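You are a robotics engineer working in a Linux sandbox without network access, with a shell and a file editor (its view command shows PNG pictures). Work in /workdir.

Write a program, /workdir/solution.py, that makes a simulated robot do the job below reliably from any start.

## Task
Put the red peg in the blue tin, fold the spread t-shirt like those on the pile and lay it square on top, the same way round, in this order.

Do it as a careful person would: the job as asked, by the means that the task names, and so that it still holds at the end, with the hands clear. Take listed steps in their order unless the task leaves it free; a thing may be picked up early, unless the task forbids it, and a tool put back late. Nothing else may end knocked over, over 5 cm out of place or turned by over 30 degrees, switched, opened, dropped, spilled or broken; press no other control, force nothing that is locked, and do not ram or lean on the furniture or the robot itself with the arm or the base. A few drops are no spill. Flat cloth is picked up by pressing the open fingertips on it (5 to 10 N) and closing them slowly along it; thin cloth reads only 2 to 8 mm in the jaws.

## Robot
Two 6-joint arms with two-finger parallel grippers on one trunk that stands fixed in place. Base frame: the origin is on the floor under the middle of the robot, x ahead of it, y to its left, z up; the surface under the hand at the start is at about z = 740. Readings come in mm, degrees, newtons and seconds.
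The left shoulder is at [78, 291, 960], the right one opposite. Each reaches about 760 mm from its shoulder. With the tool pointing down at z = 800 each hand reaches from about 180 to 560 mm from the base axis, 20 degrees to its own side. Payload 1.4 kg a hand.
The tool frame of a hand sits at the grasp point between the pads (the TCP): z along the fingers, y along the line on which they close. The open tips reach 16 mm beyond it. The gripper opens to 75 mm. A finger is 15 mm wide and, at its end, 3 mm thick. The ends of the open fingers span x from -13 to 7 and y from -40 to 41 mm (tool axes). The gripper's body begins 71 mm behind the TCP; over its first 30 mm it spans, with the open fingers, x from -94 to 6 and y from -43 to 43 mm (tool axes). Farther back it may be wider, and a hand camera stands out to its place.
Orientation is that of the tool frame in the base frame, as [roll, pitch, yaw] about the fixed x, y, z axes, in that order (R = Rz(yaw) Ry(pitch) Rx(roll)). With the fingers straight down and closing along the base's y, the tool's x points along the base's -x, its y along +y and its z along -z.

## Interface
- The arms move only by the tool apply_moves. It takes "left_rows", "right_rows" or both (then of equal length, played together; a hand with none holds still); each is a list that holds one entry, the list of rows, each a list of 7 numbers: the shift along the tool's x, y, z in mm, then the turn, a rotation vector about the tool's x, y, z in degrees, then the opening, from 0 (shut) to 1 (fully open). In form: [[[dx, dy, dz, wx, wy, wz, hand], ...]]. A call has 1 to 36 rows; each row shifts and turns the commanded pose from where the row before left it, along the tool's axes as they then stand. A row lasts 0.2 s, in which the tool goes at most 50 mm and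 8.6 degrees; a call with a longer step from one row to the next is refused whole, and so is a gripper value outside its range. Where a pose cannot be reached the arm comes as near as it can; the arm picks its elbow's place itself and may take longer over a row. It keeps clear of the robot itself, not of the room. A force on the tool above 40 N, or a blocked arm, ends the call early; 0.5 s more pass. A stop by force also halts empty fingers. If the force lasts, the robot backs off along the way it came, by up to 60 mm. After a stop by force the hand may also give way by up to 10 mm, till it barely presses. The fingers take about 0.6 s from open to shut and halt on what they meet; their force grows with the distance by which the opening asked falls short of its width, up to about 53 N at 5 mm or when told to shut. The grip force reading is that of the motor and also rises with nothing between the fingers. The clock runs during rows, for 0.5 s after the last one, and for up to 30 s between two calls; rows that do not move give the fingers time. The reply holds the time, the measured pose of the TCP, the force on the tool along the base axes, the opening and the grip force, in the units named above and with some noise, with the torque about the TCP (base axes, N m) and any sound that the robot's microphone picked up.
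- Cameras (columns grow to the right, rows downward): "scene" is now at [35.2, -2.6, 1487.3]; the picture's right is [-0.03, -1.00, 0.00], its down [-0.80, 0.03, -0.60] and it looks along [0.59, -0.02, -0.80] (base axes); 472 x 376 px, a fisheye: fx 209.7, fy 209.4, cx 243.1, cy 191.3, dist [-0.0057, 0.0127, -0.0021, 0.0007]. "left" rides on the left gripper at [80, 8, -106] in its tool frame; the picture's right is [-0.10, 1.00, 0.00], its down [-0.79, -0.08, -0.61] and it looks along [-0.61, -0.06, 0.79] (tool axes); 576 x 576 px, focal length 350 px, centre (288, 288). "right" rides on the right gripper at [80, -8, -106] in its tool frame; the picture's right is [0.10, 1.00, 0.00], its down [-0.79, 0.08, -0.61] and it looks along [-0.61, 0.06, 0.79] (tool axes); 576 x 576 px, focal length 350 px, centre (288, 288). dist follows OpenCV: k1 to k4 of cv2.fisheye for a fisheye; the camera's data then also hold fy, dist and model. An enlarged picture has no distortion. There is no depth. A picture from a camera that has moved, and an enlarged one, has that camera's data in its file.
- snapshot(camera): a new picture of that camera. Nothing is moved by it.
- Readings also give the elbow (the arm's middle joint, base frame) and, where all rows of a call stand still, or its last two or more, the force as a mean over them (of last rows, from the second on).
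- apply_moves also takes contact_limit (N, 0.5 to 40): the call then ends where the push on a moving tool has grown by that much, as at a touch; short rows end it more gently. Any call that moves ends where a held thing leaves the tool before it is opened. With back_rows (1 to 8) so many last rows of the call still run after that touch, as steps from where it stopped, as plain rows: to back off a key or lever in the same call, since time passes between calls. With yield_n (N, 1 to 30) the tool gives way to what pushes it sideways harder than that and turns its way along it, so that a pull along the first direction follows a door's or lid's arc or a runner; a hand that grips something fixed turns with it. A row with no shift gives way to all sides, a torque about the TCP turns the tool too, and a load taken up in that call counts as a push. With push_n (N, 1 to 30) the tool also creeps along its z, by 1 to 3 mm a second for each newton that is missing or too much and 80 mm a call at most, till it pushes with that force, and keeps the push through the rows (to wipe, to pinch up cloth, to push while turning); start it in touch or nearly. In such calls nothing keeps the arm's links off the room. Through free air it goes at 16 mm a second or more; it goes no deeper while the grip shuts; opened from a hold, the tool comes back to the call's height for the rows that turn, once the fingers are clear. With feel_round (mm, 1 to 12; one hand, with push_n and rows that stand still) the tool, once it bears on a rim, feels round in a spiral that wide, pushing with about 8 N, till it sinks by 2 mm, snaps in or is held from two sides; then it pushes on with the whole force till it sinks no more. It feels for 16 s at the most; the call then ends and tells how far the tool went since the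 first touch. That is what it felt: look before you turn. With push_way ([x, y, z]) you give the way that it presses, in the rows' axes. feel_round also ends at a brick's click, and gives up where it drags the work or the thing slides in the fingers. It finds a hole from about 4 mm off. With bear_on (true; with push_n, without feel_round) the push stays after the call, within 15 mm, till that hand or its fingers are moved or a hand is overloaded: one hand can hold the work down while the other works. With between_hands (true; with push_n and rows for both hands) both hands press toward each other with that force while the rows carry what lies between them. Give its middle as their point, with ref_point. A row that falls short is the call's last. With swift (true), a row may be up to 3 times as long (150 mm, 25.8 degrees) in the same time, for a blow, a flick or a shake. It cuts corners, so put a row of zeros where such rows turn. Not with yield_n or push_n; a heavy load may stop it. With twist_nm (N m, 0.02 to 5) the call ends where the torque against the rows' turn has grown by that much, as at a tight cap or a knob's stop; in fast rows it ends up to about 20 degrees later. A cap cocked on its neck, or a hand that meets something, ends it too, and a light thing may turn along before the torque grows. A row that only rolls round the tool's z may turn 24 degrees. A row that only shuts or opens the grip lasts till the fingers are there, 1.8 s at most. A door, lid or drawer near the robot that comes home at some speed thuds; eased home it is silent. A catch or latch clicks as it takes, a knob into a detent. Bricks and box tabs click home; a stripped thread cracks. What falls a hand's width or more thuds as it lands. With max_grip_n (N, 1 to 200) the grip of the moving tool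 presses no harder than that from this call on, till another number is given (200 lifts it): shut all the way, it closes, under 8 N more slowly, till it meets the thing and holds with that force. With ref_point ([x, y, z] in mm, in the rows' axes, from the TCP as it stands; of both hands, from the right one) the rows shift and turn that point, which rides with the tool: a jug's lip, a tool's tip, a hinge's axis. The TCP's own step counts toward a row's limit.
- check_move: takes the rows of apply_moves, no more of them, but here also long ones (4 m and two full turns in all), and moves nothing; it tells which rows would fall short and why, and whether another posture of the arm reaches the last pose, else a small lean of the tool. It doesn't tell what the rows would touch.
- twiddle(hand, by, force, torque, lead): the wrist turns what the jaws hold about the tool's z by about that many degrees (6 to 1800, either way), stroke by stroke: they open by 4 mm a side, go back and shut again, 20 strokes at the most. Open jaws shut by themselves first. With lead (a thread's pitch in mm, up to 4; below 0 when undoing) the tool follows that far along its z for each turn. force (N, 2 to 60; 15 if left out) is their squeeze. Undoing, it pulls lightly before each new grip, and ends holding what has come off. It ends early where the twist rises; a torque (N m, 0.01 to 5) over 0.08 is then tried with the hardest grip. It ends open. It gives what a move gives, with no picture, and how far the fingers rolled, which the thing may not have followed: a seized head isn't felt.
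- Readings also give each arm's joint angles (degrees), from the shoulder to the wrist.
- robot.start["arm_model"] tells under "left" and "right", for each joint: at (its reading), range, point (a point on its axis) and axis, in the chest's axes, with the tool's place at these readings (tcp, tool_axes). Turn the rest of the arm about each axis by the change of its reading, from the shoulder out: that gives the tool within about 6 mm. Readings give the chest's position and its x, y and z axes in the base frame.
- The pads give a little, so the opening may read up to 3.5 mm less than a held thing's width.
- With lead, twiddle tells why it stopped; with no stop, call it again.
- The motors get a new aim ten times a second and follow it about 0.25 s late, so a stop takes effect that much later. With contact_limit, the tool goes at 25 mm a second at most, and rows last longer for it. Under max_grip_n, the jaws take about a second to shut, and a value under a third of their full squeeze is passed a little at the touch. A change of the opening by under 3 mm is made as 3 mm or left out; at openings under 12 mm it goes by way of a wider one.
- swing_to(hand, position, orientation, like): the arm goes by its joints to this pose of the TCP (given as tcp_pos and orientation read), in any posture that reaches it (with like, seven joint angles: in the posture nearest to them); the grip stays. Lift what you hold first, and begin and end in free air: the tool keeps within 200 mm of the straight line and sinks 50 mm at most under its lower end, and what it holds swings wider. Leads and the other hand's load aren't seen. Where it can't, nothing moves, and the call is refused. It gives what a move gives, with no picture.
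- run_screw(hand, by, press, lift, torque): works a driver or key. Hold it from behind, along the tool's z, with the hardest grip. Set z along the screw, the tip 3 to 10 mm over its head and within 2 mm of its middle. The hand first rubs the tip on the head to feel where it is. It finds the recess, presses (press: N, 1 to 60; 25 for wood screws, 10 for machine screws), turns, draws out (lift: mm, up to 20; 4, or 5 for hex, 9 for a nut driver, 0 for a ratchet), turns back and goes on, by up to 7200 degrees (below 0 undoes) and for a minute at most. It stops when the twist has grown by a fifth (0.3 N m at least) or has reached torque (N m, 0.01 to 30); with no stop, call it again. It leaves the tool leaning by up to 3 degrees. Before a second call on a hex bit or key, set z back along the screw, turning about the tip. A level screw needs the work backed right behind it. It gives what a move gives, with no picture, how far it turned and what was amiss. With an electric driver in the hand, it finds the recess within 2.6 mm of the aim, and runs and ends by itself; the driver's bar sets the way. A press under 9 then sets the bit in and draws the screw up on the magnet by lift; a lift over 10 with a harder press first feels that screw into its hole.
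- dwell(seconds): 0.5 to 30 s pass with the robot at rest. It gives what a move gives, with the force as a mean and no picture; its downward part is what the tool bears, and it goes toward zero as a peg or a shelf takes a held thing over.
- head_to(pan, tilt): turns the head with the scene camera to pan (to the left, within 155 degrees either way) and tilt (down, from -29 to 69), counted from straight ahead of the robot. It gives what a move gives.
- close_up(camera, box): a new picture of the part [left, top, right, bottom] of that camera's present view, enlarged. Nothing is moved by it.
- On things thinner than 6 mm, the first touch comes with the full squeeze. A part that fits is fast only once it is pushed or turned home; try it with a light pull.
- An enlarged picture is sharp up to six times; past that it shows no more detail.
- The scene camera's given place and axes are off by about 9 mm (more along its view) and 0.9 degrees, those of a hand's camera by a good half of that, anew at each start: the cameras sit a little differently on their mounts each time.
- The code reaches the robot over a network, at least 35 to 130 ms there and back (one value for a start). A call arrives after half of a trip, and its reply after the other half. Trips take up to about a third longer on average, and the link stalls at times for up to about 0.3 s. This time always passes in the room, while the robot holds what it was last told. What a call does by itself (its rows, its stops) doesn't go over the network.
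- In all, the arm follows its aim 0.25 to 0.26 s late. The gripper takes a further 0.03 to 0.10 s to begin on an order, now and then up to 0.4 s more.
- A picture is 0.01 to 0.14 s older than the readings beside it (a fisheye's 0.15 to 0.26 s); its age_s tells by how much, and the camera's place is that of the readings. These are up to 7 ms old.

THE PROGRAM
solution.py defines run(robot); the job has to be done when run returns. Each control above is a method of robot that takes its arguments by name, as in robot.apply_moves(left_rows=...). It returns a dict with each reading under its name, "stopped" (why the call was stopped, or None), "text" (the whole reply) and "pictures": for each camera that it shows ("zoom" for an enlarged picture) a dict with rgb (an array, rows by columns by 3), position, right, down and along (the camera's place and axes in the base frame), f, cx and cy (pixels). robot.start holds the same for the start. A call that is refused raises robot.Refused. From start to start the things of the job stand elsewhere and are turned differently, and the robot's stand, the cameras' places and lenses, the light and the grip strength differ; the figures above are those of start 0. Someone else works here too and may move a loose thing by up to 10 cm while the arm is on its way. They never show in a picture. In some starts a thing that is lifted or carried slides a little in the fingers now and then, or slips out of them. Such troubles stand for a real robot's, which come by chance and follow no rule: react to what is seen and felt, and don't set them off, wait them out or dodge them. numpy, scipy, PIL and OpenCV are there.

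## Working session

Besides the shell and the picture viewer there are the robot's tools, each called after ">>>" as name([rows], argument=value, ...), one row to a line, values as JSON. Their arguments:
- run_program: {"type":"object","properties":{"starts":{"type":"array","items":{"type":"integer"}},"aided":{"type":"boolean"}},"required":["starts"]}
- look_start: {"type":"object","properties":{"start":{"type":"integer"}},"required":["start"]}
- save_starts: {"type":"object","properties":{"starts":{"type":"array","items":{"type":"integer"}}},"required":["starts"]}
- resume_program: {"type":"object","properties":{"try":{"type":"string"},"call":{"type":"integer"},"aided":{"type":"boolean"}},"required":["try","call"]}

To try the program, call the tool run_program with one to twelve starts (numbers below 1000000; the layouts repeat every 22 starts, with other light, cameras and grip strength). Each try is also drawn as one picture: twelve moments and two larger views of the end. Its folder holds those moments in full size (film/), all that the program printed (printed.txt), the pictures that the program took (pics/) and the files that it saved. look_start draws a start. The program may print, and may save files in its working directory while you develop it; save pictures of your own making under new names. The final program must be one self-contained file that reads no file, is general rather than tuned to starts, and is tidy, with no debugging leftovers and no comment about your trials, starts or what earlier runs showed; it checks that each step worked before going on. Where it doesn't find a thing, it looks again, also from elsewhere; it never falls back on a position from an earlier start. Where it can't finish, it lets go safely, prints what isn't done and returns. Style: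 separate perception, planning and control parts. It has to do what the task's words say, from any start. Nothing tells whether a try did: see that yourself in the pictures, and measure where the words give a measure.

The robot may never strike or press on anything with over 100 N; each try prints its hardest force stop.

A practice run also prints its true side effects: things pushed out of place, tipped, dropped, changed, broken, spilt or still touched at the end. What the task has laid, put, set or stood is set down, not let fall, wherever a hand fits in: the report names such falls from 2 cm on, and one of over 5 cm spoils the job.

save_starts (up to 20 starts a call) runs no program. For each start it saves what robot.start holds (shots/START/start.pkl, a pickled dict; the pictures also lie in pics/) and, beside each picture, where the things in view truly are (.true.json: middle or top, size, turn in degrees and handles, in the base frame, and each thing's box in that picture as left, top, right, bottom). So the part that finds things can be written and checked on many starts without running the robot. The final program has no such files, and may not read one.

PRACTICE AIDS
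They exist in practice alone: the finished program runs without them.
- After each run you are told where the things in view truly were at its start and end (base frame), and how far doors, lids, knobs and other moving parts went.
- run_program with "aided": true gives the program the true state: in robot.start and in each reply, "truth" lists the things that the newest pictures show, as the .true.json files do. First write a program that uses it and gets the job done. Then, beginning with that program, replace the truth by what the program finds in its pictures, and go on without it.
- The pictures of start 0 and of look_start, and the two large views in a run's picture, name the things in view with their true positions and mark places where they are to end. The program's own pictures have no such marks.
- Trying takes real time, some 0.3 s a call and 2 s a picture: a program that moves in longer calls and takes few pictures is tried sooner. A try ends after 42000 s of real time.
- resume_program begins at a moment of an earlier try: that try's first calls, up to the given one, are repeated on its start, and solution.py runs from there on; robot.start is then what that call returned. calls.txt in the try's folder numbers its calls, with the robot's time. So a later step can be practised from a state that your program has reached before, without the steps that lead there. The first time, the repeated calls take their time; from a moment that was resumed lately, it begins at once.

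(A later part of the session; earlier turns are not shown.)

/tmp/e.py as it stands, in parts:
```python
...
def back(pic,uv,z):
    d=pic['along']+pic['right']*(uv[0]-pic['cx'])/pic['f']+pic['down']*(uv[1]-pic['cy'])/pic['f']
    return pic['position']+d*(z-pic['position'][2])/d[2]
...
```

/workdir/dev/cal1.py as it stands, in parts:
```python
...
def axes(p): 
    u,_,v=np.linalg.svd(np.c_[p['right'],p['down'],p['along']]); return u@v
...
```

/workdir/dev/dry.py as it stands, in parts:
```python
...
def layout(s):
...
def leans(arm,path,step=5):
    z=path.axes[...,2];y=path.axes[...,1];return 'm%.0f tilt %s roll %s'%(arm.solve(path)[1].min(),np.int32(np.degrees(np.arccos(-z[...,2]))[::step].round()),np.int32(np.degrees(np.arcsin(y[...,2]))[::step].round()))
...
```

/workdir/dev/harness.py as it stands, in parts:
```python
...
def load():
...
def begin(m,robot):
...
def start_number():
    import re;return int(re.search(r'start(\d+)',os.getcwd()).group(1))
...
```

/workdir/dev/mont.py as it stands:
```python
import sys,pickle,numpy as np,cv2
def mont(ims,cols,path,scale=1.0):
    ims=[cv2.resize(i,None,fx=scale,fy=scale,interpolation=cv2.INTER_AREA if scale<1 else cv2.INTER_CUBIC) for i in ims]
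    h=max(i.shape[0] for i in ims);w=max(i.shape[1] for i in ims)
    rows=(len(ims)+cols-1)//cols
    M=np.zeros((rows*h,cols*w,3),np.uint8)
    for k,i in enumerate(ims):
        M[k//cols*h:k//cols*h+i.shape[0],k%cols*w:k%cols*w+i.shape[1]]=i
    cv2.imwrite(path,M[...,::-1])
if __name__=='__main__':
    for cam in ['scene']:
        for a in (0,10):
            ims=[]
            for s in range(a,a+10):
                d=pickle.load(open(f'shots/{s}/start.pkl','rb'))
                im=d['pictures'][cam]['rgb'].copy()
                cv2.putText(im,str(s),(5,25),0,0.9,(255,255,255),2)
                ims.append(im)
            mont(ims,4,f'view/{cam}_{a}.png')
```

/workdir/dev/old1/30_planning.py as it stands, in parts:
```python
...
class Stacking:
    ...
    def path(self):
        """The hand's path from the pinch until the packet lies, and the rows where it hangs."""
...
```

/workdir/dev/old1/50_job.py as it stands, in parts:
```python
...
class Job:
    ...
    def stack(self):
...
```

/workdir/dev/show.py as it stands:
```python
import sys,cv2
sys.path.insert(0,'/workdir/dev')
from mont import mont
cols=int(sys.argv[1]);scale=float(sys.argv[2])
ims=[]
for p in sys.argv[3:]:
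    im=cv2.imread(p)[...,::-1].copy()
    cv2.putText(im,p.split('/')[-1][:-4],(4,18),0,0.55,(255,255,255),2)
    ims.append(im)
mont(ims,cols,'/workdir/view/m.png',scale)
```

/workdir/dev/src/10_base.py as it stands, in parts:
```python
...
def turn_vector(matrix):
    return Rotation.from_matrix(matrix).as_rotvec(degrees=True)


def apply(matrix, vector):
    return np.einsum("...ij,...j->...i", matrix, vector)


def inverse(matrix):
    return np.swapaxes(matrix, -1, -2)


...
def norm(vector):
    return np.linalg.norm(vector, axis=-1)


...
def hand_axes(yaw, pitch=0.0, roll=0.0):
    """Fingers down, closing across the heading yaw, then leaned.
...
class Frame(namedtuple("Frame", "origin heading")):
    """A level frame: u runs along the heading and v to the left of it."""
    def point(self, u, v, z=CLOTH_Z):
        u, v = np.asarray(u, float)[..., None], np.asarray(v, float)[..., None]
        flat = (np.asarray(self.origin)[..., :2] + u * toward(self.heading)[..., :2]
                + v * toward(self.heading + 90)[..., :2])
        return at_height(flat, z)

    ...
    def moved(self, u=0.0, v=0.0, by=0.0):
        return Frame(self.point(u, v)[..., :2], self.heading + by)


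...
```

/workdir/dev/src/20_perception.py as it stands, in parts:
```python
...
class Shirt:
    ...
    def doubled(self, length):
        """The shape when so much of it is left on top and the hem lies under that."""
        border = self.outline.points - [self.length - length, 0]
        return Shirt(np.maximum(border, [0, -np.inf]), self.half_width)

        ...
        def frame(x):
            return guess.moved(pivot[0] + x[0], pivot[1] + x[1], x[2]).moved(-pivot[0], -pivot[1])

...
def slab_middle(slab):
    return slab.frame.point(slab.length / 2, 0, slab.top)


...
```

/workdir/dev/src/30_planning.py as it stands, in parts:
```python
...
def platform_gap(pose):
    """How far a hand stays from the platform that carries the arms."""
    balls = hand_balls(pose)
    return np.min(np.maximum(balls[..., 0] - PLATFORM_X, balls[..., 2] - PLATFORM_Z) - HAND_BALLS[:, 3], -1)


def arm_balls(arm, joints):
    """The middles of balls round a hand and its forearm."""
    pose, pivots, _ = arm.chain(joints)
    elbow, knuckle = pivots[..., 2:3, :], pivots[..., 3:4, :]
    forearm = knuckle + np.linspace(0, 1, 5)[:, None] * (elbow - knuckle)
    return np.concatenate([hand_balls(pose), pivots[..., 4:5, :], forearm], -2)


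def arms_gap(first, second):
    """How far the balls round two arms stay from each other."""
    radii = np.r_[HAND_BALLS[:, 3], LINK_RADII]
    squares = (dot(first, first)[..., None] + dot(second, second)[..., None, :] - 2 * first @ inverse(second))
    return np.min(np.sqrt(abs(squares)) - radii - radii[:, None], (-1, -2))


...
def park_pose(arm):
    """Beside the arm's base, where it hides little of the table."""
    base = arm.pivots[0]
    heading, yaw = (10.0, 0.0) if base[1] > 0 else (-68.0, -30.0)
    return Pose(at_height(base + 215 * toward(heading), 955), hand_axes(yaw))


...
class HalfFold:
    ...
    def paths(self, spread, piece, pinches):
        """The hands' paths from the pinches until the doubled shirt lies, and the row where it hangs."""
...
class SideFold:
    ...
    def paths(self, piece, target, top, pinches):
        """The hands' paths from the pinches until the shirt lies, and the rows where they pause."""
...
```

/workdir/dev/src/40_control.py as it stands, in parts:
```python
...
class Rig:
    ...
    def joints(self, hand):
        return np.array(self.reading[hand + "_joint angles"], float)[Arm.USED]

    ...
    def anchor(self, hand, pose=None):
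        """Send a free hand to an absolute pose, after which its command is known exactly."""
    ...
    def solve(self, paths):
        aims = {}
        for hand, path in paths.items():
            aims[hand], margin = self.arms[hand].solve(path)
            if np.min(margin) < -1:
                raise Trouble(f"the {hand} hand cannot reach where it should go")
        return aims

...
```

>>> run_program(starts=[176,177,178,180,185,187,191,193])

```text
start 176: the program ran to its end; ended at 221 s after 146 calls; force stops 0; side effects: shirt pile was pushed out of place; shirt is still touched; picture: runs/014_start176/film.png
truly, at the start (base frame, mm): red peg middle [444.0, 122.0, 748.0], turned 6.0 degrees; blue tin inside top [420.0, 232.0, 744.0], turned -24.0 degrees; yellow t-shirt middle [501.0, -139.0, 742.0], its own corners (two of the hem, then the upper outer ends) [[253.0, 2.0, 742.0], [288.0, -329.0, 742.0], [642.0, -378.0, 743.0], [589.0, 124.0, 743.0]], the middle of its top edge [703.0, -118.0, 742.0], 100% lying open; blue tin middle [420.0, 232.0, 763.0], turned -114.0 degrees; folded yellow t-shirt middle [411.0, -518.0, 771.0], turned -94.0 degrees
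truly, at the end (base frame, mm): red peg middle [424.0, 231.0, 752.0], turned -10.0 degrees; blue tin inside top [420.0, 232.0, 744.0], turned -24.0 degrees; yellow t-shirt middle [473.0, 39.0, 748.0], its own corners (two of the hem, then the upper outer ends) [[608.0, -74.0, 742.0], [316.0, -69.0, 742.0], [279.0, 35.0, 741.0], [641.0, 49.0, 741.0]], the middle of its top edge [488.0, -70.0, 747.0], 52% lying open; blue tin middle [420.0, 232.0, 763.0], turned -114.0 degrees; folded yellow t-shirt middle [389.0, -273.0, 771.0], turned -102.0 degrees; folded yellow t-shirt middle [397.0, -286.0, 750.0], turned -104.0 degrees
FAILED Trouble('the left hand cannot reach where it should go')

start 177: the program ran to its end; ended at 235 s after 149 calls; force stops 0; side effects: shirt pile was pushed out of place; shirt is still touched; picture: runs/014_start177/film.png
truly, at the start (base frame, mm): red peg middle [498.0, 79.0, 748.0], turned -12.0 degrees; blue tin inside top [555.0, 174.0, 744.0], turned -8.0 degrees; yellow t-shirt middle [501.0, -189.0, 742.0], its own corners (two of the hem, then the upper outer ends) [[253.0, -48.0, 742.0], [288.0, -379.0, 742.0], [642.0, -428.0, 743.0], [589.0, 74.0, 743.0]], the middle of its top edge [703.0, -168.0, 742.0], 100% lying open; blue tin middle [555.0, 174.0, 763.0], turned -98.0 degrees; folded yellow t-shirt middle [471.0, -564.0, 771.0], turned -74.0 degrees
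truly, at the end (base frame, mm): red peg middle [556.0, 173.0, 752.0], turned -11.0 degrees; blue tin inside top [553.0, 175.0, 744.0], turned -9.0 degrees; yellow t-shirt middle [392.0, -321.0, 939.0], its own corners (two of the hem, then the upper outer ends) [[500.0, -306.0, 999.0], [427.0, -248.0, 830.0], [417.0, -312.0, 784.0], [417.0, -293.0, 913.0]], the middle of its top edge [509.0, -326.0, 982.0], 16% lying open; folded yellow t-shirt middle [423.0, -293.0, 771.0], turned -90.0 degrees; folded yellow t-shirt middle [434.0, -302.0, 750.0], turned -92.0 degrees
FAILED Trouble('a move ended early: left hand out of reach, approached as far as the arm can: row 13 (row 13: the arm would meet the other arm; short by 18.0 mm and 2.0 degrees)')

start 178: the program did not end by itself; ended at 154 s after 109 calls; force stops 0; side effects: none; picture: runs/014_start178/film.png
truly, at the start (base frame, mm): red peg middle [343.0, 83.0, 748.0], turned -46.0 degrees; blue tin inside top [581.0, 235.0, 744.0], turned 19.0 degrees; yellow t-shirt middle [501.0, -139.0, 742.0], its own corners (two of the hem, then the upper outer ends) [[253.0, 2.0, 742.0], [288.0, -329.0, 742.0], [642.0, -378.0, 743.0], [589.0, 124.0, 743.0]], the middle of its top edge [703.0, -118.0, 742.0], 100% lying open; blue tin middle [581.0, 235.0, 763.0], turned -71.0 degrees; folded yellow t-shirt middle [457.0, -501.0, 771.0], turned -108.0 degrees
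truly, at the end (base frame, mm): red peg middle [579.0, 235.0, 752.0], turned -2.0 degrees; blue tin inside top [581.0, 235.0, 744.0], turned 19.0 degrees; yellow t-shirt middle [501.0, -139.0, 742.0], its own corners (two of the hem, then the upper outer ends) [[253.0, 2.0, 742.0], [288.0, -329.0, 742.0], [642.0, -378.0, 743.0], [589.0, 124.0, 743.0]], the middle of its top edge [703.0, -118.0, 742.0], 100% lying open; blue tin middle [581.0, 235.0, 763.0], turned -71.0 degrees; folded yellow t-shirt middle [457.0, -501.0, 771.0], turned -108.0 degrees; folded yellow t-shirt middle [463.0, -510.0, 750.0], turned -110.0 degrees

start 180: the program ran to its end; ended at 246 s after 148 calls; force stops 0; side effects: shirt pile was pushed out of place; shirt is still touched; picture: runs/014_start180/film.png
truly, at the start (base frame, mm): red peg middle [450.0, 71.0, 748.0], turned -23.0 degrees; yellow t-shirt middle [551.0, -189.0, 742.0], its own corners (two of the hem, then the upper outer ends) [[303.0, -48.0, 742.0], [338.0, -379.0, 742.0], [692.0, -428.0, 743.0], [639.0, 74.0, 743.0]], the middle of its top edge [753.0, -168.0, 742.0], 100% lying open; blue tin middle [514.0, 177.0, 763.0], turned -100.0 degrees
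truly, at the end (base frame, mm): red peg middle [518.0, 177.0, 752.0], turned -14.0 degrees; blue tin inside top [514.0, 177.0, 744.0], turned -10.0 degrees; yellow t-shirt middle [431.0, -318.0, 924.0], its own corners (two of the hem, then the upper outer ends) [[552.0, -294.0, 980.0], [510.0, -276.0, 791.0], [461.0, -289.0, 784.0], [439.0, -288.0, 877.0]], the middle of its top edge [536.0, -315.0, 972.0], 11% lying open; folded yellow t-shirt middle [445.0, -294.0, 771.0], turned -84.0 degrees; folded yellow t-shirt middle [458.0, -298.0, 750.0], turned -87.0 degrees
FAILED Trouble('a move ended early: left hand out of reach, approached as far as the arm can: row 9 (row 9: the arm would meet the other arm; short by 20.0 mm and 1.0 degrees)')

start 185: the program ran to its end; ended at 253 s after 146 calls; force stops 0; side effects: shirt pile was pushed out of place; shirt is still touched; picture: runs/014_start185/film.png
truly, at the start (base frame, mm): red peg middle [550.0, 253.0, 748.0], turned 13.0 degrees; blue tin inside top [340.0, 268.0, 744.0], turned -1.0 degrees; yellow t-shirt middle [501.0, -39.0, 742.0], its own corners (two of the hem, then the upper outer ends) [[253.0, 102.0, 742.0], [288.0, -229.0, 742.0], [642.0, -278.0, 743.0], [589.0, 224.0, 743.0]], the middle of its top edge [703.0, -18.0, 742.0], 100% lying open; blue tin middle [340.0, 268.0, 763.0], turned -91.0 degrees; folded yellow t-shirt middle [407.0, -396.0, 771.0], turned -77.0 degrees; folded yellow t-shirt middle [420.0, -395.0, 750.0], turned -80.0 degrees
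truly, at the end (base frame, mm): red peg middle [339.0, 267.0, 752.0], turned -4.0 degrees; blue tin inside top [340.0, 268.0, 744.0], turned -1.0 degrees; yellow t-shirt middle [369.0, -378.0, 877.0], its own corners (two of the hem, then the upper outer ends) [[478.0, -417.0, 924.0], [479.0, -330.0, 788.0], [412.0, -265.0, 781.0], [391.0, -372.0, 828.0]], the middle of its top edge [469.0, -422.0, 909.0], 18% lying open; folded yellow t-shirt middle [420.0, -388.0, 750.0], turned -81.0 degrees; folded yellow t-shirt middle [379.0, -269.0, 766.0], turned -108.0 degrees
FAILED Trouble('a move ended early: left hand out of reach, approached as far as the arm can: row 17 (row 17: the arm would meet the other arm; short by 15.0 mm and 3.0 degrees)')

start 187: the program ran to its end; ended at 232 s after 149 calls; force stops 0; side effects: shirt pile was pushed out of place; shirt is still touched; picture: runs/014_start187/film.png
truly, at the start (base frame, mm): red peg middle [443.0, -4.0, 748.0], turned 4.0 degrees; blue tin inside top [513.0, 126.0, 744.0], turned -59.0 degrees; yellow t-shirt middle [551.0, -239.0, 742.0], its own corners (two of the hem, then the upper outer ends) [[303.0, -98.0, 742.0], [338.0, -429.0, 742.0], [692.0, -478.0, 743.0], [639.0, 24.0, 743.0]], the middle of its top edge [753.0, -218.0, 742.0], 100% lying open; blue tin middle [513.0, 126.0, 763.0], turned -149.0 degrees; folded yellow t-shirt middle [469.0, -583.0, 771.0], turned -112.0 degrees
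truly, at the end (base frame, mm): red peg middle [508.0, 127.0, 752.0], turned -22.0 degrees; blue tin inside top [513.0, 126.0, 744.0], turned -59.0 degrees; yellow t-shirt middle [425.0, -389.0, 843.0], its own corners (two of the hem, then the upper outer ends) [[542.0, -401.0, 889.0], [515.0, -315.0, 792.0], [460.0, -270.0, 784.0], [435.0, -373.0, 798.0]], the middle of its top edge [531.0, -420.0, 875.0], 19% lying open; folded yellow t-shirt middle [446.0, -311.0, 771.0], turned -92.0 degrees; folded yellow t-shirt middle [456.0, -322.0, 750.0], turned -95.0 degrees
FAILED Trouble('a move ended early: right hand out of reach, approached as far as the arm can: row 1 (row 1: the arm would meet the other arm; short by 6.0 mm and 1.0 degrees)')

start 191: the program ran to its end; ended at 231 s after 148 calls; force stops 0; side effects: shirt pile was pushed out of place; shirt is still touched; picture: runs/014_start191/film.png
truly, at the start (base frame, mm): red peg middle [462.0, 66.0, 748.0], turned -31.0 degrees; blue tin inside top [515.0, 171.0, 744.0], turned -1.0 degrees; yellow t-shirt middle [551.0, -189.0, 742.0], its own corners (two of the hem, then the upper outer ends) [[303.0, -48.0, 742.0], [338.0, -379.0, 742.0], [692.0, -428.0, 743.0], [639.0, 74.0, 743.0]], the middle of its top edge [753.0, -168.0, 742.0], 100% lying open; blue tin middle [515.0, 171.0, 763.0], turned -91.0 degrees
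truly, at the end (base frame, mm): red peg middle [517.0, 170.0, 752.0], turned -12.0 degrees; blue tin inside top [515.0, 171.0, 744.0], turned -1.0 degrees; yellow t-shirt middle [392.0, -273.0, 1017.0], its own corners (two of the hem, then the upper outer ends) [[330.0, -211.0, 948.0], [353.0, -250.0, 845.0], [449.0, -276.0, 828.0], [443.0, -252.0, 998.0]], the middle of its top edge [536.0, -279.0, 1080.0], 12% lying open; folded yellow t-shirt middle [454.0, -378.0, 750.0], turned -92.0 degrees
FAILED Trouble('the left hand cannot reach where it should go')

start 193: the program ran to its end; ended at 235 s after 147 calls; force stops 0; side effects: shirt pile was pushed out of place; shirt pile was pushed out of place; shirt is still touched; picture: runs/014_start193/film.png
truly, at the start (base frame, mm): red peg middle [473.0, -33.0, 748.0], turned -41.0 degrees; blue tin inside top [501.0, 151.0, 744.0], turned -16.0 degrees; yellow t-shirt middle [551.0, -239.0, 742.0], its own corners (two of the hem, then the upper outer ends) [[303.0, -98.0, 742.0], [338.0, -429.0, 742.0], [692.0, -478.0, 743.0], [639.0, 24.0, 743.0]], the middle of its top edge [753.0, -218.0, 742.0], 100% lying open; blue tin middle [501.0, 151.0, 763.0], turned -106.0 degrees
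truly, at the end (base frame, mm): red peg middle [503.0, 150.0, 752.0], turned -17.0 degrees; blue tin inside top [501.0, 151.0, 744.0], turned -16.0 degrees; yellow t-shirt middle [426.0, -273.0, 1044.0], its own corners (two of the hem, then the upper outer ends) [[535.0, -228.0, 1105.0], [517.0, -231.0, 915.0], [453.0, -287.0, 841.0], [438.0, -256.0, 996.0]], the middle of its top edge [530.0, -253.0, 1094.0], 9% lying open; folded yellow t-shirt middle [450.0, -313.0, 771.0], turned -81.0 degrees; folded yellow t-shirt middle [477.0, -395.0, 750.0], turned -79.0 degrees
FAILED Trouble('the left hand cannot reach where it should go')
```

```bash
cd /workdir/runs; for s in 176 185 193; do tail -n +8 014_start$s/log.txt | grep -v '^  \|^Trace\|^$' | cut -c1-230; echo; done; tail -3 014_start178/log.txt; cat 014_start178/printed.txt; tail -3 014_start178/calls.log; python3 /workdir/dev/show.py 4 0.7 014_start{176,177,180,185,187,191,193}/piece.png
```

```text
t=137.4 w=360 gap 14.5 14.5 tin ([430.  215.2] 50.8 36.9) peg (([420.3 224.6] -17.0) 45.6 12.1 15.7) [430.6 222.  837.3]
t=138.6 w=365 gap 14.5 14.5 tin ([430.8 213.2] 51.3 37.1) peg (([411.8 219.2] -16.4) 40.6 12.7 15.8) [424.9 216.8 802. ]
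t=141.3 w=375 at tin [-2.8 -0.3  0. ]
t=144.7 w=384 checkpoint pegtotin
t=144.7 w=386 located ([ 262.  -173.8] 3.8) ([ 262.2 -173.8] 3.7) 0.83 {l:(([ 262.4 -173.8] 3.7) 1.00) r:(([ 260.9 -173.9] 3.9) 1.00)} {l:(226.9 150.9) r:(226.9 -150.9)}
t=144.7 w=393 places 1 ([462.4   0. ] -90.0) ([ 357.4 -275. ] -25.0) [3.7] 446
t=163.1 w=438 hover {l:[ 1.  -0.4  1.3] r:[-1.3  0.4 -1.4]}
t=164.2 w=457 pressed {l:([ 0.8 -0.9 11.6] 7.1) r:([-0.4  2.1 10.3] 7.5)}
t=167.4 w=617 pinched {l:([ 1.9 -3.8 -1.6] 3.1) r:([ 1.9  2.8 -2.5] 3.4)}
t=173.5 w=788 carried {l:([ -4.9   1.  -13.2] 2.70) r:([ 2.8  1.9 -1.9] 3.1)}
t=177.4 w=901 carried {l:([-3.9 -0.4  2.5] 2.70) r:([ 4.4 -3.  -0. ] 3.1)}
t=186.7 w=953 checkpoint foldhalf
t=191.4 w=963 hover {r:[-0.5  0.5  0.8]}
t=192.6 w=966 pressed {r:([ 2.1 -0.8 10.2] 6.3)}
t=196.8 w=983 slid [ 18.1 -11.4   0.5] (4.1 -2.70 5.1)
t=200.9 w=998 slab (([ 267.6 -260.6] -14.3) 219.1 176.2 778.1 5.1) print [64.4  3. ]
t=200.9 w=998 pile (([ 267.6 -260.6] -14.3) 219.1 176.2 778.1 5.1) ([ 257.7 -228.5] -25.0)
t=202.1 w=1001 checkpoint fetchpile
t=202.1 w=1002 located ([462.4 114. ] -90.0) ([471.1 118.9] -90.9) 0.36 {l:(([469.7 121.7] -93.1) 0.62) r:(([460.9 116.7] -87.8) 0.48)} {l:(18.0 86.4) r:(190.6 86.4)}
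t=216.2 w=1055 hover {l:[-0.5 -0.1  0.2] r:[5.8 1.7 1.7]}
t=217.6 w=1070 pressed {l:([ 1.  -1.2 13.1] 5.3) r:([ 1.4  3.  12.1] 6.5)}
t=221.2 w=1164 pinched {l:([ 0.1 -3.9  0.2] 3.1) r:([-0.5  4.5 -1.4] 3.8)}
t=221.2 w=1164 Traceback (most recent call last):
prog.Trouble: the left hand cannot reach where it should go

t=150.0 w=411 gap 15.3 15.1 tin ([348.8 260.1] 51.0 28.6) peg (([325.5 272.1] -10.0) 43.4 12.5 15.7) [340.6 270.5 837.6]
t=151.2 w=416 gap 15.3 15.1 tin ([348.5 259.8] 51.2 28.7) peg (([331.1 263.4] -10.4) 45.4 12.8 15.7) [344.1 261.9 802.3]
t=153.7 w=426 at tin [-2.4  0.1 -0.9]
t=157.0 w=436 checkpoint pegtotin
t=157.0 w=438 located ([257.1 -70.9] 4.2) ([256.9 -70.9] 4.2) 0.87 {l:(([257. -71.] 4.2) 1.00) r:(([257.  -70.2] 4.1) 0.81)} {l:(228.9 152.1) r:(228.9 -152.1)}
t=157.0 w=446 places 1 ([456.1   0. ] -90.0) ([ 351.1 -275. ] -25.0) [3.8] 576
t=177.1 w=500 hover {l:[0.4 0.  0.7] r:[ 1.1  0.8 -0.2]}
t=178.4 w=533 pressed {l:([ 1.2  0.2 12. ] 8.6) r:([0.6 1.2 8.1] 5.5)}
t=186.2 w=800 pinched {l:([ 3.3 -0.1 -0.7] 3.2) r:([-0.4  1.8 -1. ] 2.50)}
t=192.8 w=961 carried {l:([ -4.4   0.5 -10.8] 3.2) r:([ 1.9 -0.2 -0.5] 2.20)}
t=196.8 w=1015 carried {l:([-2.1 -3.  -3. ] 3.2) r:([ 0.4 -3.2 -1.8] 2.20)}
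t=206.6 w=1075 checkpoint foldhalf
t=211.9 w=1088 hover {r:[1.1 0.3 0.4]}
t=213.1 w=1093 pressed {r:([ 3.2 -1.  12.9] 10.2)}
t=216.3 w=1108 slid [ 23.8 -19.6   5.2] (4.7 -3.3 6.5)
t=220.5 w=1125 slab (([ 235.5 -303.3] -16.2) 285.9 287.5 770.0 23.9) print [64.9 60.1]
t=220.5 w=1125 pile (([ 235.5 -303.3] -16.2) 285.9 287.5 770.0 23.9) ([ 249.9 -227.8] -25.0)
t=221.8 w=1129 checkpoint fetchpile
t=221.8 w=1130 located ([456.1 115.7] -90.0) ([460.7 118.7] -89.1) 0.25 {l:(([456.5 124.2] -91.5) 0.67) r:(([462.4 118.1] -88.5) 0.37)} {l:(18.0 87.8) r:(194.6 87.8)}
t=236.3 w=1218 hover {l:[ 0.8  0.5 -3.4] r:[-4.1 -0.1 -3.6]}
t=237.6 w=1247 pressed {l:([ 4.3 -1.3 15.9] 7.6) r:([-2.3  2.9 11.4] 7.9)}
t=241.0 w=1346 pinched {l:([-0.7 -0.9 -1.1] 2.40) r:([-1.6  2.3  0.1] 3.8)}
t=249.0 w=1525 carried {l:([ 4.9  0.7 -3.4] 2.10) r:([-2.8 -3.4 -5.5] 3.5)}
t=253.2 w=1651 Traceback (most recent call last):
prog.Trouble: a move ended early: left hand out of reach, approached as far as the arm can: row 17 (row 17: the arm would meet the other arm; short by 15.0 mm and 3.0 degrees)

t=136.3 w=388 gap 14.0 14.0 tin ([507.6 138.8] 49.0 39.0) peg (([502.1 144.9] -23.0) 68.6 13.2 15.5) [507.8 141.8 835.3]
t=137.4 w=392 gap 14.0 14.0 tin ([508.3 138. ] 49.5 39.3) peg (([498.3 142.2] -25.0) 67.8 12.1 15.5) [503.4 140.1 798.4]
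t=139.8 w=401 at tin [ 1.5 -0.8  2.9]
t=143.3 w=411 checkpoint pegtotin
t=143.3 w=412 located ([ 313.4 -267.9] 4.2) ([ 313.2 -268.1] 4.2) 0.78 {l:(([ 313.7 -268.4] 4.3) 0.99) r:(([ 313.1 -267.5] 4.1) 0.98)} {l:(226.3 150.3) r:(226.3 -150.3)}
t=143.3 w=422 places 1 ([465.5 -50. ] -90.0) ([ 410.5 -300. ] -5.0) [5.1] 262
t=160.6 w=464 hover {l:[ 0.9  0.4 -7.7] r:[-0.9  0.9  0.1]}
t=162.0 w=496 pressed {l:([ 5.7 -6.4 10.9] 4.6) r:([-0.5  1.7  9.7] 6.8)}
t=165.6 w=651 pinched {l:([-3.8 -4.1  2.5] 2.40) r:([-0.1  2.1 -1.1] 2.80)}
t=172.2 w=808 carried {l:([ -4.6  -1.6 -10.2] 2.20) r:([ 3.2  3.  -3.6] 2.60)}
t=176.0 w=896 carried {l:([-4.6 -4.5 -2.7] 2.20) r:([ 5.5 -2.1 -1. ] 2.60)}
t=184.7 w=950 checkpoint foldhalf
t=189.2 w=960 hover {r:[-0.1 -1.7  3.7]}
t=190.4 w=964 pressed {r:([ 1.4 -0.1  8.1] 9.3)}
t=195.6 w=984 slid [ 21.5 -15.8   0.9] (3.8 -2.40 3.4)
t=199.6 w=996 slab (([ 335.3 -374.6] 9.4) 224.8 257.4 778.2 4.8) print [64.  41.8]
t=199.6 w=996 pile (([ 335.3 -374.6] 9.4) 224.8 257.4 778.2 4.8) ([ 302.1 -290.5] -5.0)
t=200.8 w=1000 checkpoint fetchpile
t=200.8 w=1001 located ([465.5  62.8] -90.0) ([465.1  64.7] -91.0) 0.27 {l:(([467.9  69.7] -92.8) 0.76) r:(([458.6  61.8] -88.7) 0.32)} {l:(22 90.2) r:(183.4 90.2)}
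t=214.9 w=1048 hover {l:[ 1.4 -1.   2.7] r:[ 4.9 -1.6  5.1]}
t=216.2 w=1063 pressed {l:([ 0.1 -4.  11.7] 6.0) r:([ 0.6  1.9 11.6] 8.9)}
t=225.0 w=1297 pinched {l:([ 0.1 -3.2 -0.4] 5.6) r:([-1.   4.5 -3.8] 4.8)}
t=235.2 w=1579 carried {l:([  6.8   0.6 -12.9] 4.2) r:([-3.  -0.3 -6.6] 4.4)}
t=235.2 w=1582 Traceback (most recent call last):
prog.Trouble: the left hand cannot reach where it should go

t=149.5 w=396 at tin [-1.4  1.4 -4.1]
t=153.3 w=407 checkpoint pegtotin
t=153.3 w=409 located ([ 271.7 -165.3] 5.2) ([ 271.9 -165.1] 5.2) 0.85 {l:(([ 272.1 -165.2] 5.2) 0.99) r:(([ 271.8 -164.6] 5.1) 1.00)} {l:(224.9 149.9) r:(224.9 -149.9)}
snapshot t=152.0 dt=0.0 real=1 rows=[] taken
dwell t=153.3 dt=1.3 real=2 rows=[] 
close_up t=153.3 dt=0.0 real=2 rows=[] 2.94 times; it has an f, cx and cy of its own
```

View /workdir/view/m.png

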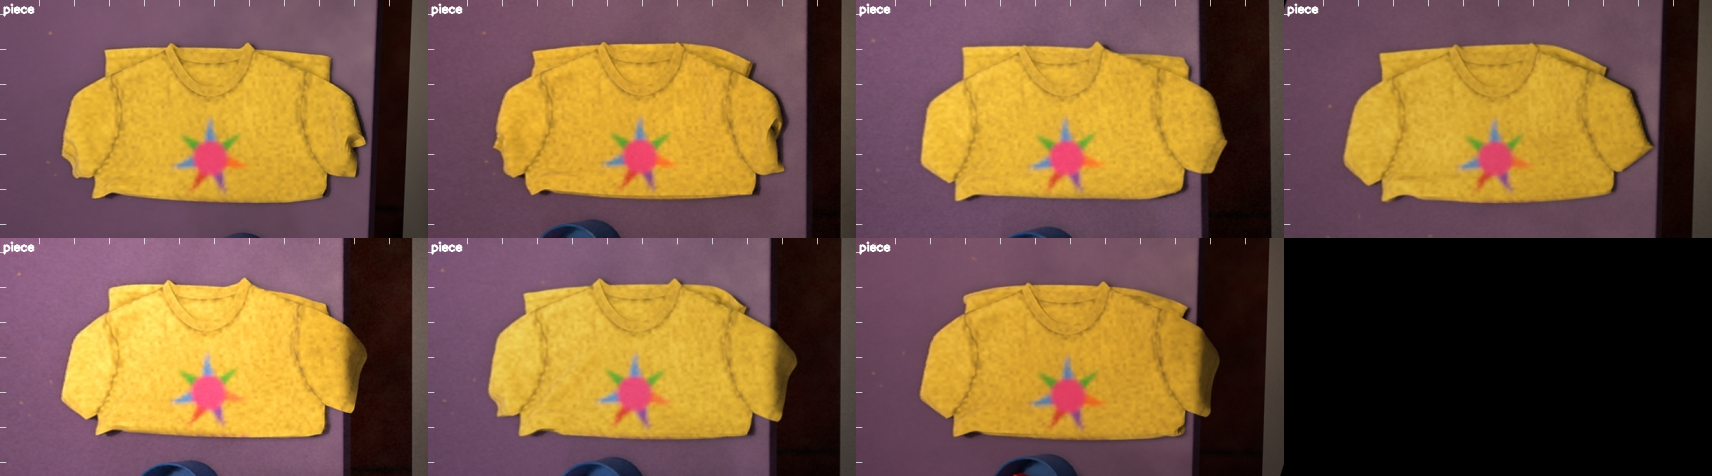

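```bash
cd /workdir; free -m | head -2; cat > solution.py <<'E'
import sys; sys.path.insert(0,'/workdir/dev')
from harness import *
def run(robot):
    m=load();job,_=begin(m,robot);rig=job.rig;A=job.arms;rnd=np.random.default_rng(start_number());out=[]
    for h,y in (('left',150),('right',-350)): rig.anchor(h,m.Pose(np.array([380,y,950.]),m.hand_axes(-15.)))
    while len(out)<110:
        F=m.Frame(np.array([rnd.uniform(350,470),rnd.uniform(-400,-50)]),rnd.uniform(-95,15));z=rnd.uniform(790,1150)
        d=np.linspace(190,20,35);P={}
        for h,s in (('left',-1),('right',1)):
            ax=m.hand_axes(F.heading,rnd.uniform(-20,45),rnd.uniform(-70,20) if h=='left' else rnd.uniform(-40,70))
            P[h]=m.Pose(F.point(s*np.minimum(d,95),-s*np.maximum(d-95,0)*1.5,z),np.stack([ax]*35))
        J={h:A[h].solve(P[h]) for h in P}
        if min(J[h][1].min() for h in P)<3 or min(m.platform_gap(P[h]).min() for h in P)<30: continue
        g=m.arms_gap(*[m.arm_balls(A[h],J[h][0]) for h in m.HANDS])
        if g[0]<90 or g.min()>10: continue
        rows={}
        for h in P:
            c=rig.command[h];axes=np.r_[[c.axes],P[h].axes];cen=np.r_[[c.tip],P[h].tip]-axes@m.FINGERTIPS;back=m.inverse(axes[:-1])
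            rows[h+'_rows']=[np.c_[m.apply(back,np.diff(cen,axis=0)),m.turn_vector(back@axes[1:]),np.zeros(35)].tolist()]
        try: t=robot.check_move(**rows)['text']
        except robot.Refused as e: t='refused '+str(e)
        out.append(({h:J[h][0] for h in P},t))
    pickle.dump(out,open('meet.pkl','wb'))
E
```

```text
               total        used        free      shared  buff/cache   available
Mem:            3984         333        3647          13         223        3651
```

>>> run_program(starts=[0,22], aided=true)

```text
start 0: the program ran to its end; ended at 13 s after 112 calls; force stops 0; side effects: none; picture: runs/015_start0/film.png
truly, at the start (base frame, mm): red peg middle [444.0, 122.0, 748.0], turned 6.0 degrees; blue tin inside top [420.0, 232.0, 744.0], turned -24.0 degrees; yellow t-shirt middle [501.0, -139.0, 742.0], its own corners (two of the hem, then the upper outer ends) [[253.0, 2.0, 742.0], [288.0, -329.0, 742.0], [642.0, -378.0, 743.0], [589.0, 124.0, 743.0]], the middle of its top edge [703.0, -118.0, 742.0], 100% lying open; blue tin middle [420.0, 232.0, 763.0], turned -114.0 degrees
truly, at the end (base frame, mm): red peg middle [444.0, 122.0, 748.0], turned 6.0 degrees; blue tin inside top [420.0, 232.0, 744.0], turned -24.0 degrees; yellow t-shirt middle [501.0, -139.0, 742.0], its own corners (two of the hem, then the upper outer ends) [[253.0, 2.0, 742.0], [288.0, -329.0, 742.0], [642.0, -378.0, 743.0], [589.0, 124.0, 743.0]], the middle of its top edge [703.0, -118.0, 742.0], 100% lying open; blue tin middle [420.0, 232.0, 763.0], turned -114.0 degrees; folded yellow t-shirt middle [411.0, -518.0, 771.0], turned -94.0 degrees; folded yellow t-shirt middle [421.0, -530.0, 750.0], turned -96.0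 degrees

start 22: the program ran to its end; ended at 11 s after 112 calls; force stops 0; side effects: none; picture: runs/015_start22/film.png
truly, at the start (base frame, mm): red peg middle [444.0, 122.0, 748.0], turned 6.0 degrees; blue tin inside top [420.0, 232.0, 744.0], turned -24.0 degrees; yellow t-shirt middle [501.0, -139.0, 742.0], its own corners (two of the hem, then the upper outer ends) [[253.0, 2.0, 742.0], [288.0, -329.0, 742.0], [642.0, -378.0, 743.0], [589.0, 124.0, 743.0]], the middle of its top edge [703.0, -118.0, 742.0], 100% lying open; blue tin middle [420.0, 232.0, 763.0], turned -114.0 degrees; folded yellow t-shirt middle [411.0, -518.0, 771.0], turned -94.0 degrees; folded yellow t-shirt middle [421.0, -530.0, 750.0], turned -96.0 degrees
truly, at the end (base frame, mm): red peg middle [444.0, 122.0, 748.0], turned 6.0 degrees; blue tin inside top [420.0, 232.0, 744.0], turned -24.0 degrees; yellow t-shirt middle [501.0, -139.0, 742.0], its own corners (two of the hem, then the upper outer ends) [[253.0, 2.0, 742.0], [288.0, -329.0, 742.0], [642.0, -378.0, 743.0], [589.0, 124.0, 743.0]], the middle of its top edge [703.0, -118.0, 742.0], 100% lying open; blue tin middle [420.0, 232.0, 763.0], turned -114.0 degrees; folded yellow t-shirt middle [411.0, -518.0, 771.0], turned -94.0 degrees; folded yellow t-shirt middle [421.0, -530.0, 750.0], turned -96.0 degrees
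```

```bash
cd /workdir; cat > /tmp/a.py <<'E'
import sys,re;sys.path.insert(0,'/workdir/dev')
from dry import *
arms=layout(0)[0]
O=pickle.load(open('/workdir/runs/015_start0/meet.pkl','rb'))+pickle.load(open('/workdir/runs/015_start22/meet.pkl','rb'))
print(O[0][1][:700]);print(O[1][1][:500])
names='cam b1 b2 b3 b4 wr p4 kn f1 f2 f3 el'.split();R=np.r_[HAND_BALLS[:,3],LINK_RADII];res={}
for J,t in O:
    r=re.findall(r'row (\d+): the arm would meet the other',t)
    if not r: res.setdefault('none',[]).append(round(arms_gap(*[arm_balls(arms[h],J[h]) for h in HANDS]).min()));continue
    i=min(map(int,r))-1;a,b=[arm_balls(arms[h],J[h][i]) for h in HANDS]
    D=norm(a[:,None]-b)-R-R[:,None];k=np.unravel_index(D.argmin(),D.shape)
    res.setdefault((names[k[0]],names[k[1]]),[]).append(round(D.min()))
for k,v in sorted(res.items(),key=lambda x:-max(x[1])): print(k,sorted(v))
E
python3 /tmp/a.py
```

```text
every row is in reach
every row is in reach
('p4', 'f2') [0, 58]
('p4', 'el') [34]
('b4', 'wr') [-18, 0, 3, 8, 9, 16]
('b4', 'b1') [-29, -21, -14, -13, -11, -9, -7, 12]
none [-82, -79, -79, -77, -77, -77, -75, -73, -72, -71, -71, -71, -71, -69, -69, -69, -63, -63, -61, -61, -60, -55, -54, -54, -54, -52, -52, -52, -50, -49, -47, -47, -46, -45, -45, -45, -44, -43, -43, -42, -42, -42, -42, -41, -41, -41, -41, -41, -40, -40, -39, -39, -38, -38, -38, -38, -37, -36, -36, -36, -36, -35, -34, -34, -34, -33, -33, -33, -33, -33, -32, -32, -31, -31, -30, -30, -30, -29, -28, -28, -27, -27, -27, -27, -26, -26, -26, -26, -25, -24, -24, -23, -23, -23, -22, -22, -22, -21, -21, -21, -20, -20, -20, -18, -18, -18, -18, -18, -17, -16, -16, -15, -15, -15, -13, -13, -12, -12, -11, -11, -10, -10, -10, -10, -10, -9, -9, -8, -7, -6, -6, -6, -6, -6, -6, -6, -6, -5, -5, -5, -4, -4, -3, -2, -2, -2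, -2, -1, -1, 0, 0, 0, 0, 0, 1, 1, 1, 1, 1, 2, 2, 2, 2, 2, 3, 3, 4, 4, 4, 4, 5, 7, 7, 7, 8, 8, 8, 8, 8, 9, 9, 9, 9, 9, 10, 10]
('b4', 'cam') [6]
('p4', 'f1') [5]
('p4', 'wr') [-3, 4]
('p4', 'p4') [2]
('b2', 'cam') [-39, -37, -34, -20, -20, -16, -11, -11, -1]
('b4', 'p4') [-2]
('b1', 'cam') [-10]
('wr', 'cam') [-16]
```

```bash
cd /workdir; cat > solution.py <<'E'
import sys; sys.path.insert(0,'/workdir/dev')
from harness import *
def run(robot):
    m=load();job,_=begin(m,robot);rig=job.rig;A=job.arms;rnd=np.random.default_rng(start_number());out=[]
    for h in m.HANDS: rig.anchor(h,m.park_pose(A[h]))
    real,virt=('right','left') if start_number()%2 else ('left','right');S={'left':-1,'right':1}
    def lean(h,F): return m.hand_axes(F.heading,rnd.uniform(-20,45),rnd.uniform(-70,20) if h=='left' else rnd.uniform(-40,70))
    n=0
    while n<16:
        F=m.Frame(np.array([rnd.uniform(350,470),rnd.uniform(-400,-50)]),rnd.uniform(-95,15));z=rnd.uniform(860,1150)
        p=m.Pose(F.point(S[real]*90,0,z),lean(real,F))
        if A[real].solve(p)[1]<3 or m.platform_gap(p)<30: continue
        try: rig.anchor(real,p)
        except robot.Refused: continue
        n+=1;B=m.arm_balls(A[real],rig.joints(real));k=0
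        for _ in range(600):
            d=np.linspace(1,0,35);ax=lean(virt,F)
            P=m.Pose(F.point(S[virt]*(rnd.uniform(0,90)+d*rnd.uniform(0,150)),-S[virt]*(d*rnd.uniform(0,200)-rnd.uniform(0,60)),z+rnd.uniform(0,60)),np.stack([ax]*35))
            J,mg=A[virt].solve(P);g=m.arms_gap(m.arm_balls(A[virt],J),B)
            if mg.min()<3 or m.platform_gap(P).min()<30 or g[0]<70 or g.min()>0: continue
            c=rig.command[virt];axes=np.r_[[c.axes],P.axes];cen=np.r_[[c.tip],P.tip]-axes@m.FINGERTIPS;back=m.inverse(axes[:-1])
            rows=np.c_[m.apply(back,np.diff(cen,axis=0)),m.turn_vector(back@axes[1:]),np.zeros(35)].tolist()
            try: t=robot.check_move(**{virt+'_rows':[rows]})['text']
            except robot.Refused as e: t='refused '+str(e)
            out.append(({virt:J,real:np.stack([rig.joints(real)]*35)},t));k+=1
            if k==6: break
    pickle.dump(out,open('meet.pkl','wb'))
E
```

```text
(no output)
```

>>> run_program(starts=[0,1], aided=true)

```text
start 0: the program ran to its end; ended at 29 s after 94 calls; force stops 0; side effects: none; picture: runs/016_start0/film.png
truly, at the start (base frame, mm): red peg middle [444.0, 122.0, 748.0], turned 6.0 degrees; blue tin inside top [420.0, 232.0, 744.0], turned -24.0 degrees; yellow t-shirt middle [501.0, -139.0, 742.0], its own corners (two of the hem, then the upper outer ends) [[253.0, 2.0, 742.0], [288.0, -329.0, 742.0], [642.0, -378.0, 743.0], [589.0, 124.0, 743.0]], the middle of its top edge [703.0, -118.0, 742.0], 100% lying open; blue tin middle [420.0, 232.0, 763.0], turned -114.0 degrees
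truly, at the end (base frame, mm): red peg middle [444.0, 122.0, 748.0], turned 6.0 degrees; blue tin inside top [420.0, 232.0, 744.0], turned -24.0 degrees; yellow t-shirt middle [501.0, -139.0, 742.0], its own corners (two of the hem, then the upper outer ends) [[253.0, 2.0, 742.0], [288.0, -329.0, 742.0], [642.0, -378.0, 743.0], [589.0, 124.0, 743.0]], the middle of its top edge [703.0, -118.0, 742.0], 100% lying open; folded yellow t-shirt middle [411.0, -518.0, 771.0], turned -94.0 degrees; folded yellow t-shirt middle [421.0, -530.0, 750.0], turned -96.0 degrees

start 1: the program ran to its end; ended at 32 s after 42 calls; force stops 0; side effects: none; picture: runs/016_start1/film.png
truly, at the start (base frame, mm): red peg middle [498.0, 79.0, 748.0], turned -12.0 degrees; blue tin inside top [555.0, 174.0, 744.0], turned -8.0 degrees; yellow t-shirt middle [501.0, -189.0, 742.0], its own corners (two of the hem, then the upper outer ends) [[253.0, -48.0, 742.0], [288.0, -379.0, 742.0], [642.0, -428.0, 743.0], [589.0, 74.0, 743.0]], the middle of its top edge [703.0, -168.0, 742.0], 100% lying open; blue tin middle [555.0, 174.0, 763.0], turned -98.0 degrees; folded yellow t-shirt middle [471.0, -564.0, 771.0], turned -74.0 degrees
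truly, at the end (base frame, mm): red peg middle [498.0, 79.0, 748.0], turned -12.0 degrees; blue tin inside top [555.0, 174.0, 744.0], turned -8.0 degrees; yellow t-shirt middle [501.0, -189.0, 742.0], its own corners (two of the hem, then the upper outer ends) [[253.0, -48.0, 742.0], [288.0, -379.0, 742.0], [642.0, -428.0, 743.0], [589.0, 74.0, 743.0]], the middle of its top edge [703.0, -168.0, 742.0], 100% lying open; blue tin middle [555.0, 174.0, 763.0], turned -98.0 degrees; medium clay pot middle [360.0, 710.0, 1141.0], turned 0.0 degrees; folded yellow t-shirt middle [471.0, -564.0, 771.0], turned -74.0 degrees; folded yellow t-shirt middle [484.0, -563.0, 750.0], turned -77.0 degrees
```

```bash
cd /workdir; sed -i 's/015_start0/016_start0/;s/015_start22/016_start1/;s/^print(O\[0\].*//' /tmp/a.py; python3 /tmp/a.py; cat >> /tmp/a.py <<'E'
print('--- failures of run 014')
for s in (177,180,185,187):
    print(open(f'/workdir/runs/014_start{s}/calls.log').read().splitlines()[-1][:420])
E
python3 /tmp/a.py | tail -5; python3 dev/show.py 4 0.6 runs/014_start{177,180,185,187}/film/$(ls runs/014_start177/film | tail -1) 2>&1 | tail -1; ls runs/014_start177/film
```

```text
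('p4', 'kn') [23]
('b4', 'p4') [10]
('b4', 'wr') [1, 3, 6, 6, 9, 9]
('p4', 'p4') [9]
('b3', 'wr') [-4, 7]
('p4', 'f1') [2]
('b4', 'b1') [-35, 0, 1]
none [-31, -31, -31, -30, -29, -29, -27, -27, -25, -24, -24, -23, -22, -22, -21, -21, -20, -20, -19, -19, -19, -18, -18, -18, -17, -17, -17, -16, -15, -15, -14, -14, -13, -13, -12, -12, -11, -10, -10, -10, -10, -10, -10, -9, -9, -9, -9, -8, -8, -8, -8, -8, -8, -8, -7, -7, -6, -6, -6, -6, -6, -5, -5, -4, -4, -3, -2, -2, -2, -2, -2, -1, -1, -1, -1, -1, -1, -1, 0]
('b2', 'cam') [-31, -28, -15, -5, -1]
('p4', 'f2') [-6]
--- failures of run 014
apply_moves t=235.1 dt=3.3 real=134 rows=[18, 18] left hand out of reach, approached as far as the arm can: row 13 (row 13: the arm would meet the other arm; short by 18.0 mm and 2.0 degrees) | left joints allow a turn about the tool's z of: [0.0, 0.0] | right joints allow a turn about the tool's z of: [120.0, -10.0]
apply_moves t=246.2 dt=2.5 real=54 rows=[14, 14] left hand out of reach, approached as far as the arm can: row 9 (row 9: the arm would meet the other arm; short by 20.0 mm and 1.0 degrees) | right hand out of reach, approached as far as the arm can: row 9 (row 9: the arm would meet the other arm; short by 8.0 mm and 2.0 degrees) | left joints allow a turn about the tool's z of: [20.0, 0.0] | right joints allow a turn
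apply_moves t=253.2 dt=4.2 real=122 rows=[19, 19] left hand out of reach, approached as far as the arm can: row 17 (row 17: the arm would meet the other arm; short by 15.0 mm and 3.0 degrees) | left joints allow a turn about the tool's z of: [40.0, 0.0] | right joints allow a turn about the tool's z of: [110.0, 0.0]
apply_moves t=231.6 dt=0.9 real=42 rows=[12, 12] right hand out of reach, approached as far as the arm can: row 1 (row 1: the arm would meet the other arm; short by 6.0 mm and 1.0 degrees) | left joints allow a turn about the tool's z of: [0.0, -20.0] | right joints allow a turn about the tool's z of: [120.0, 0.0]
TypeError: 'NoneType' object is not subscriptable
00_0s.png
01_18s.png
02_41s.png
03_52s.png
04_71s.png
05_88s.png
06_109s.png
07_129s.png
08_156s.png
09_174s.png
10_210s.png
11_235s.png
```

```bash
cd /workdir; cat > /tmp/b.py <<'E'
import sys,re;sys.path.insert(0,'/workdir/dev')
from dry import *
names='cam b1 b2 b3 b4 wr p4 kn f1 f2 f3 el'.split();R=np.r_[HAND_BALLS[:,3],LINK_RADII]
for s in (177,180,187,176):
    j=pickle.load(open(glob.glob(f'/workdir/runs/014_start{s}/ck_fetchpile*')[0],'rb'));f=j.side_fold
    T=j.pile.frame.moved((j.pile.length-j.piece.length)/2);print(s,slab_middle(j.pile),T.heading)
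    Q,st=f.paths(j.doubled,T,j.pile.top,{h:j.doubled.point(*a) for h,a in f.pinches.items()})
    a,b=[arm_balls(j.arms[h],j.arms[h].solve(Q[h])[0]) for h in HANDS];print(st,'gap',np.int32(arms_gap(a,b))[st[0]-8::2])
    i=st[0]+9;D=norm(a[i][:,None]-b[i])-R-R[:,None];k=np.unravel_index(D.argmin(),D.shape);print(names[k[0]],names[k[1]])
    for h in HANDS: print(' ',h,leans(j.arms[h],Q[h],4),np.int32(j.arms[h].solve(Q[h])[1][::4]))
    print(np.int32(j.arms['left'].solve(Q['left'])[0][st[0]-4::5]))
E
python3 /tmp/b.py; python3 dev/show.py 4 0.75 runs/014_start{177,180,185,187}/film/11*
```

```text
177 [ 405.4 -297.   779.3] -0.17476076852189237
[34, 47] gap [74 91 90 86 80 54 35 40 40 37 42 37 38 38 40 43 43]
p4 el
  left m3 tilt [35 35 35 38 45 52 51 51 55 56 60 66 60 46 41] roll [  0   0   6  17  30  40  29 -19 -45 -50 -55 -62 -55 -40 -40] [19 16 18 15 13 10 11 10 10 14 19 15 11 20 39]
  right m9 tilt [ 0  5  9 20 34 45 45 47 50 41 27 23 20 11 22] roll [  0   5   9  20  34  45  45  45  42  30  -4 -13 -13   5  20] [10 10 10  9 10 11 16  8 11  8 12 17 24 26 39]
[[ 56  23  49  53  96  50]
 [ 63  28  51  44  98  72]
 [ 66  39  55  25 100  76]
 [ 69  56  49   6 101  81]
 [ 68  56  48  23 103  74]
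 [ 60  50  69  18  82  67]]
180 [ 441.6 -289.4  776.7] 5.637134596902868
[35, 49] gap [72 80 85 81 77 52 35 42 37 37 47 45 37 36 38 36 35]
p4 f3
  left m4 tilt [35 35 36 38 46 52 51 50 53 54 57 62 72 54 43 42] roll [  0   0   7  17  31  40  30  -5 -40 -50 -53 -59 -70 -50 -37 -35] [17 14 16 13 16 11 12  8 11 14 17 13  4 16 29 47]
  right m7 tilt [ 0  5 10 20 33 43 45 48 52 50 35 27 22 15 11 11] roll [  0   5  10  20  33  43  45  45  43  38   7 -10 -15  -6   5   5] [ 7 10 10 10 10 11 14 11 12  8 17 18 17 24 27 34]
[[ 55  25  46  57 100  54]
 [ 59  29  50  46  95  74]
 [ 62  40  52  28  96  77]
 [ 64  56  49   5  97  81]
 [ 64  59  51  10  98  78]
 [ 63  53  65  19 101  73]]
187 [ 436.9 -311.1  775.4] -2.813379297236981
[33, 47] gap [70 86 94 94 90 71 55 45 43 43 47 46 39 37 39 39 39]
p4 el
  left m3 tilt [35 35 36 40 48 54 52 53 55 56 59 67 63 49 48] roll [  0   3   9  20  35  43  18 -28 -45 -48 -54 -64 -58 -40 -40] [11 17 15 13 15 12  8 10  8 13 15 15 15 24 52]
  right m8 tilt [ 5  5  8 21 34 40 42 49 55 43 27 23 15 12 11] roll [  0   0   7  20  33  40  40  45  48  33  -4 -15 -12  -7  -5] [14 13 13 14 14  8 10 14  9  9 11 18 13 25 29]
[[52 26 48 52 92 46]
 [60 32 45 47 99 67]
 [62 43 48 30 95 71]
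 [65 56 51  4 95 78]
 [65 60 50 12 97 73]
 [62 50 76  4 98 67]]
176 [ 373.8 -287.6  778.1] -14.272409144735075
[32, 46] gap [41 54 82 91 94 80 66 48 37 37 41 42 38 38 44 49 42]
b4 cam
  left m-4 tilt [30 30 31 34 41 49 47 48 50 48 50 55 45 40 41] roll [  0   0   6  17  30  40  30 -23 -38 -40 -42 -48 -37 -38 -40] [20 16 18 15 14 12 12 11 12 13 13 15 16 34 51]
  right m7 tilt [ 5  6 10 21 34 43 44 43 46 31 18 14  7 15 16] roll [  0   3   9  20  33  43  43  40  43  25   0 -10  -5  15  15] [ 9  9  9  9  9  9 15 13 10  7 11 13 18 33 44]
[[48 21 47 62 85 27]
 [59 26 48 56 89 56]
 [65 37 48 45 92 61]
 [69 47 52 26 93 66]
 [69 52 52 29 95 62]
 [58 47 76 17 71 54]]
```

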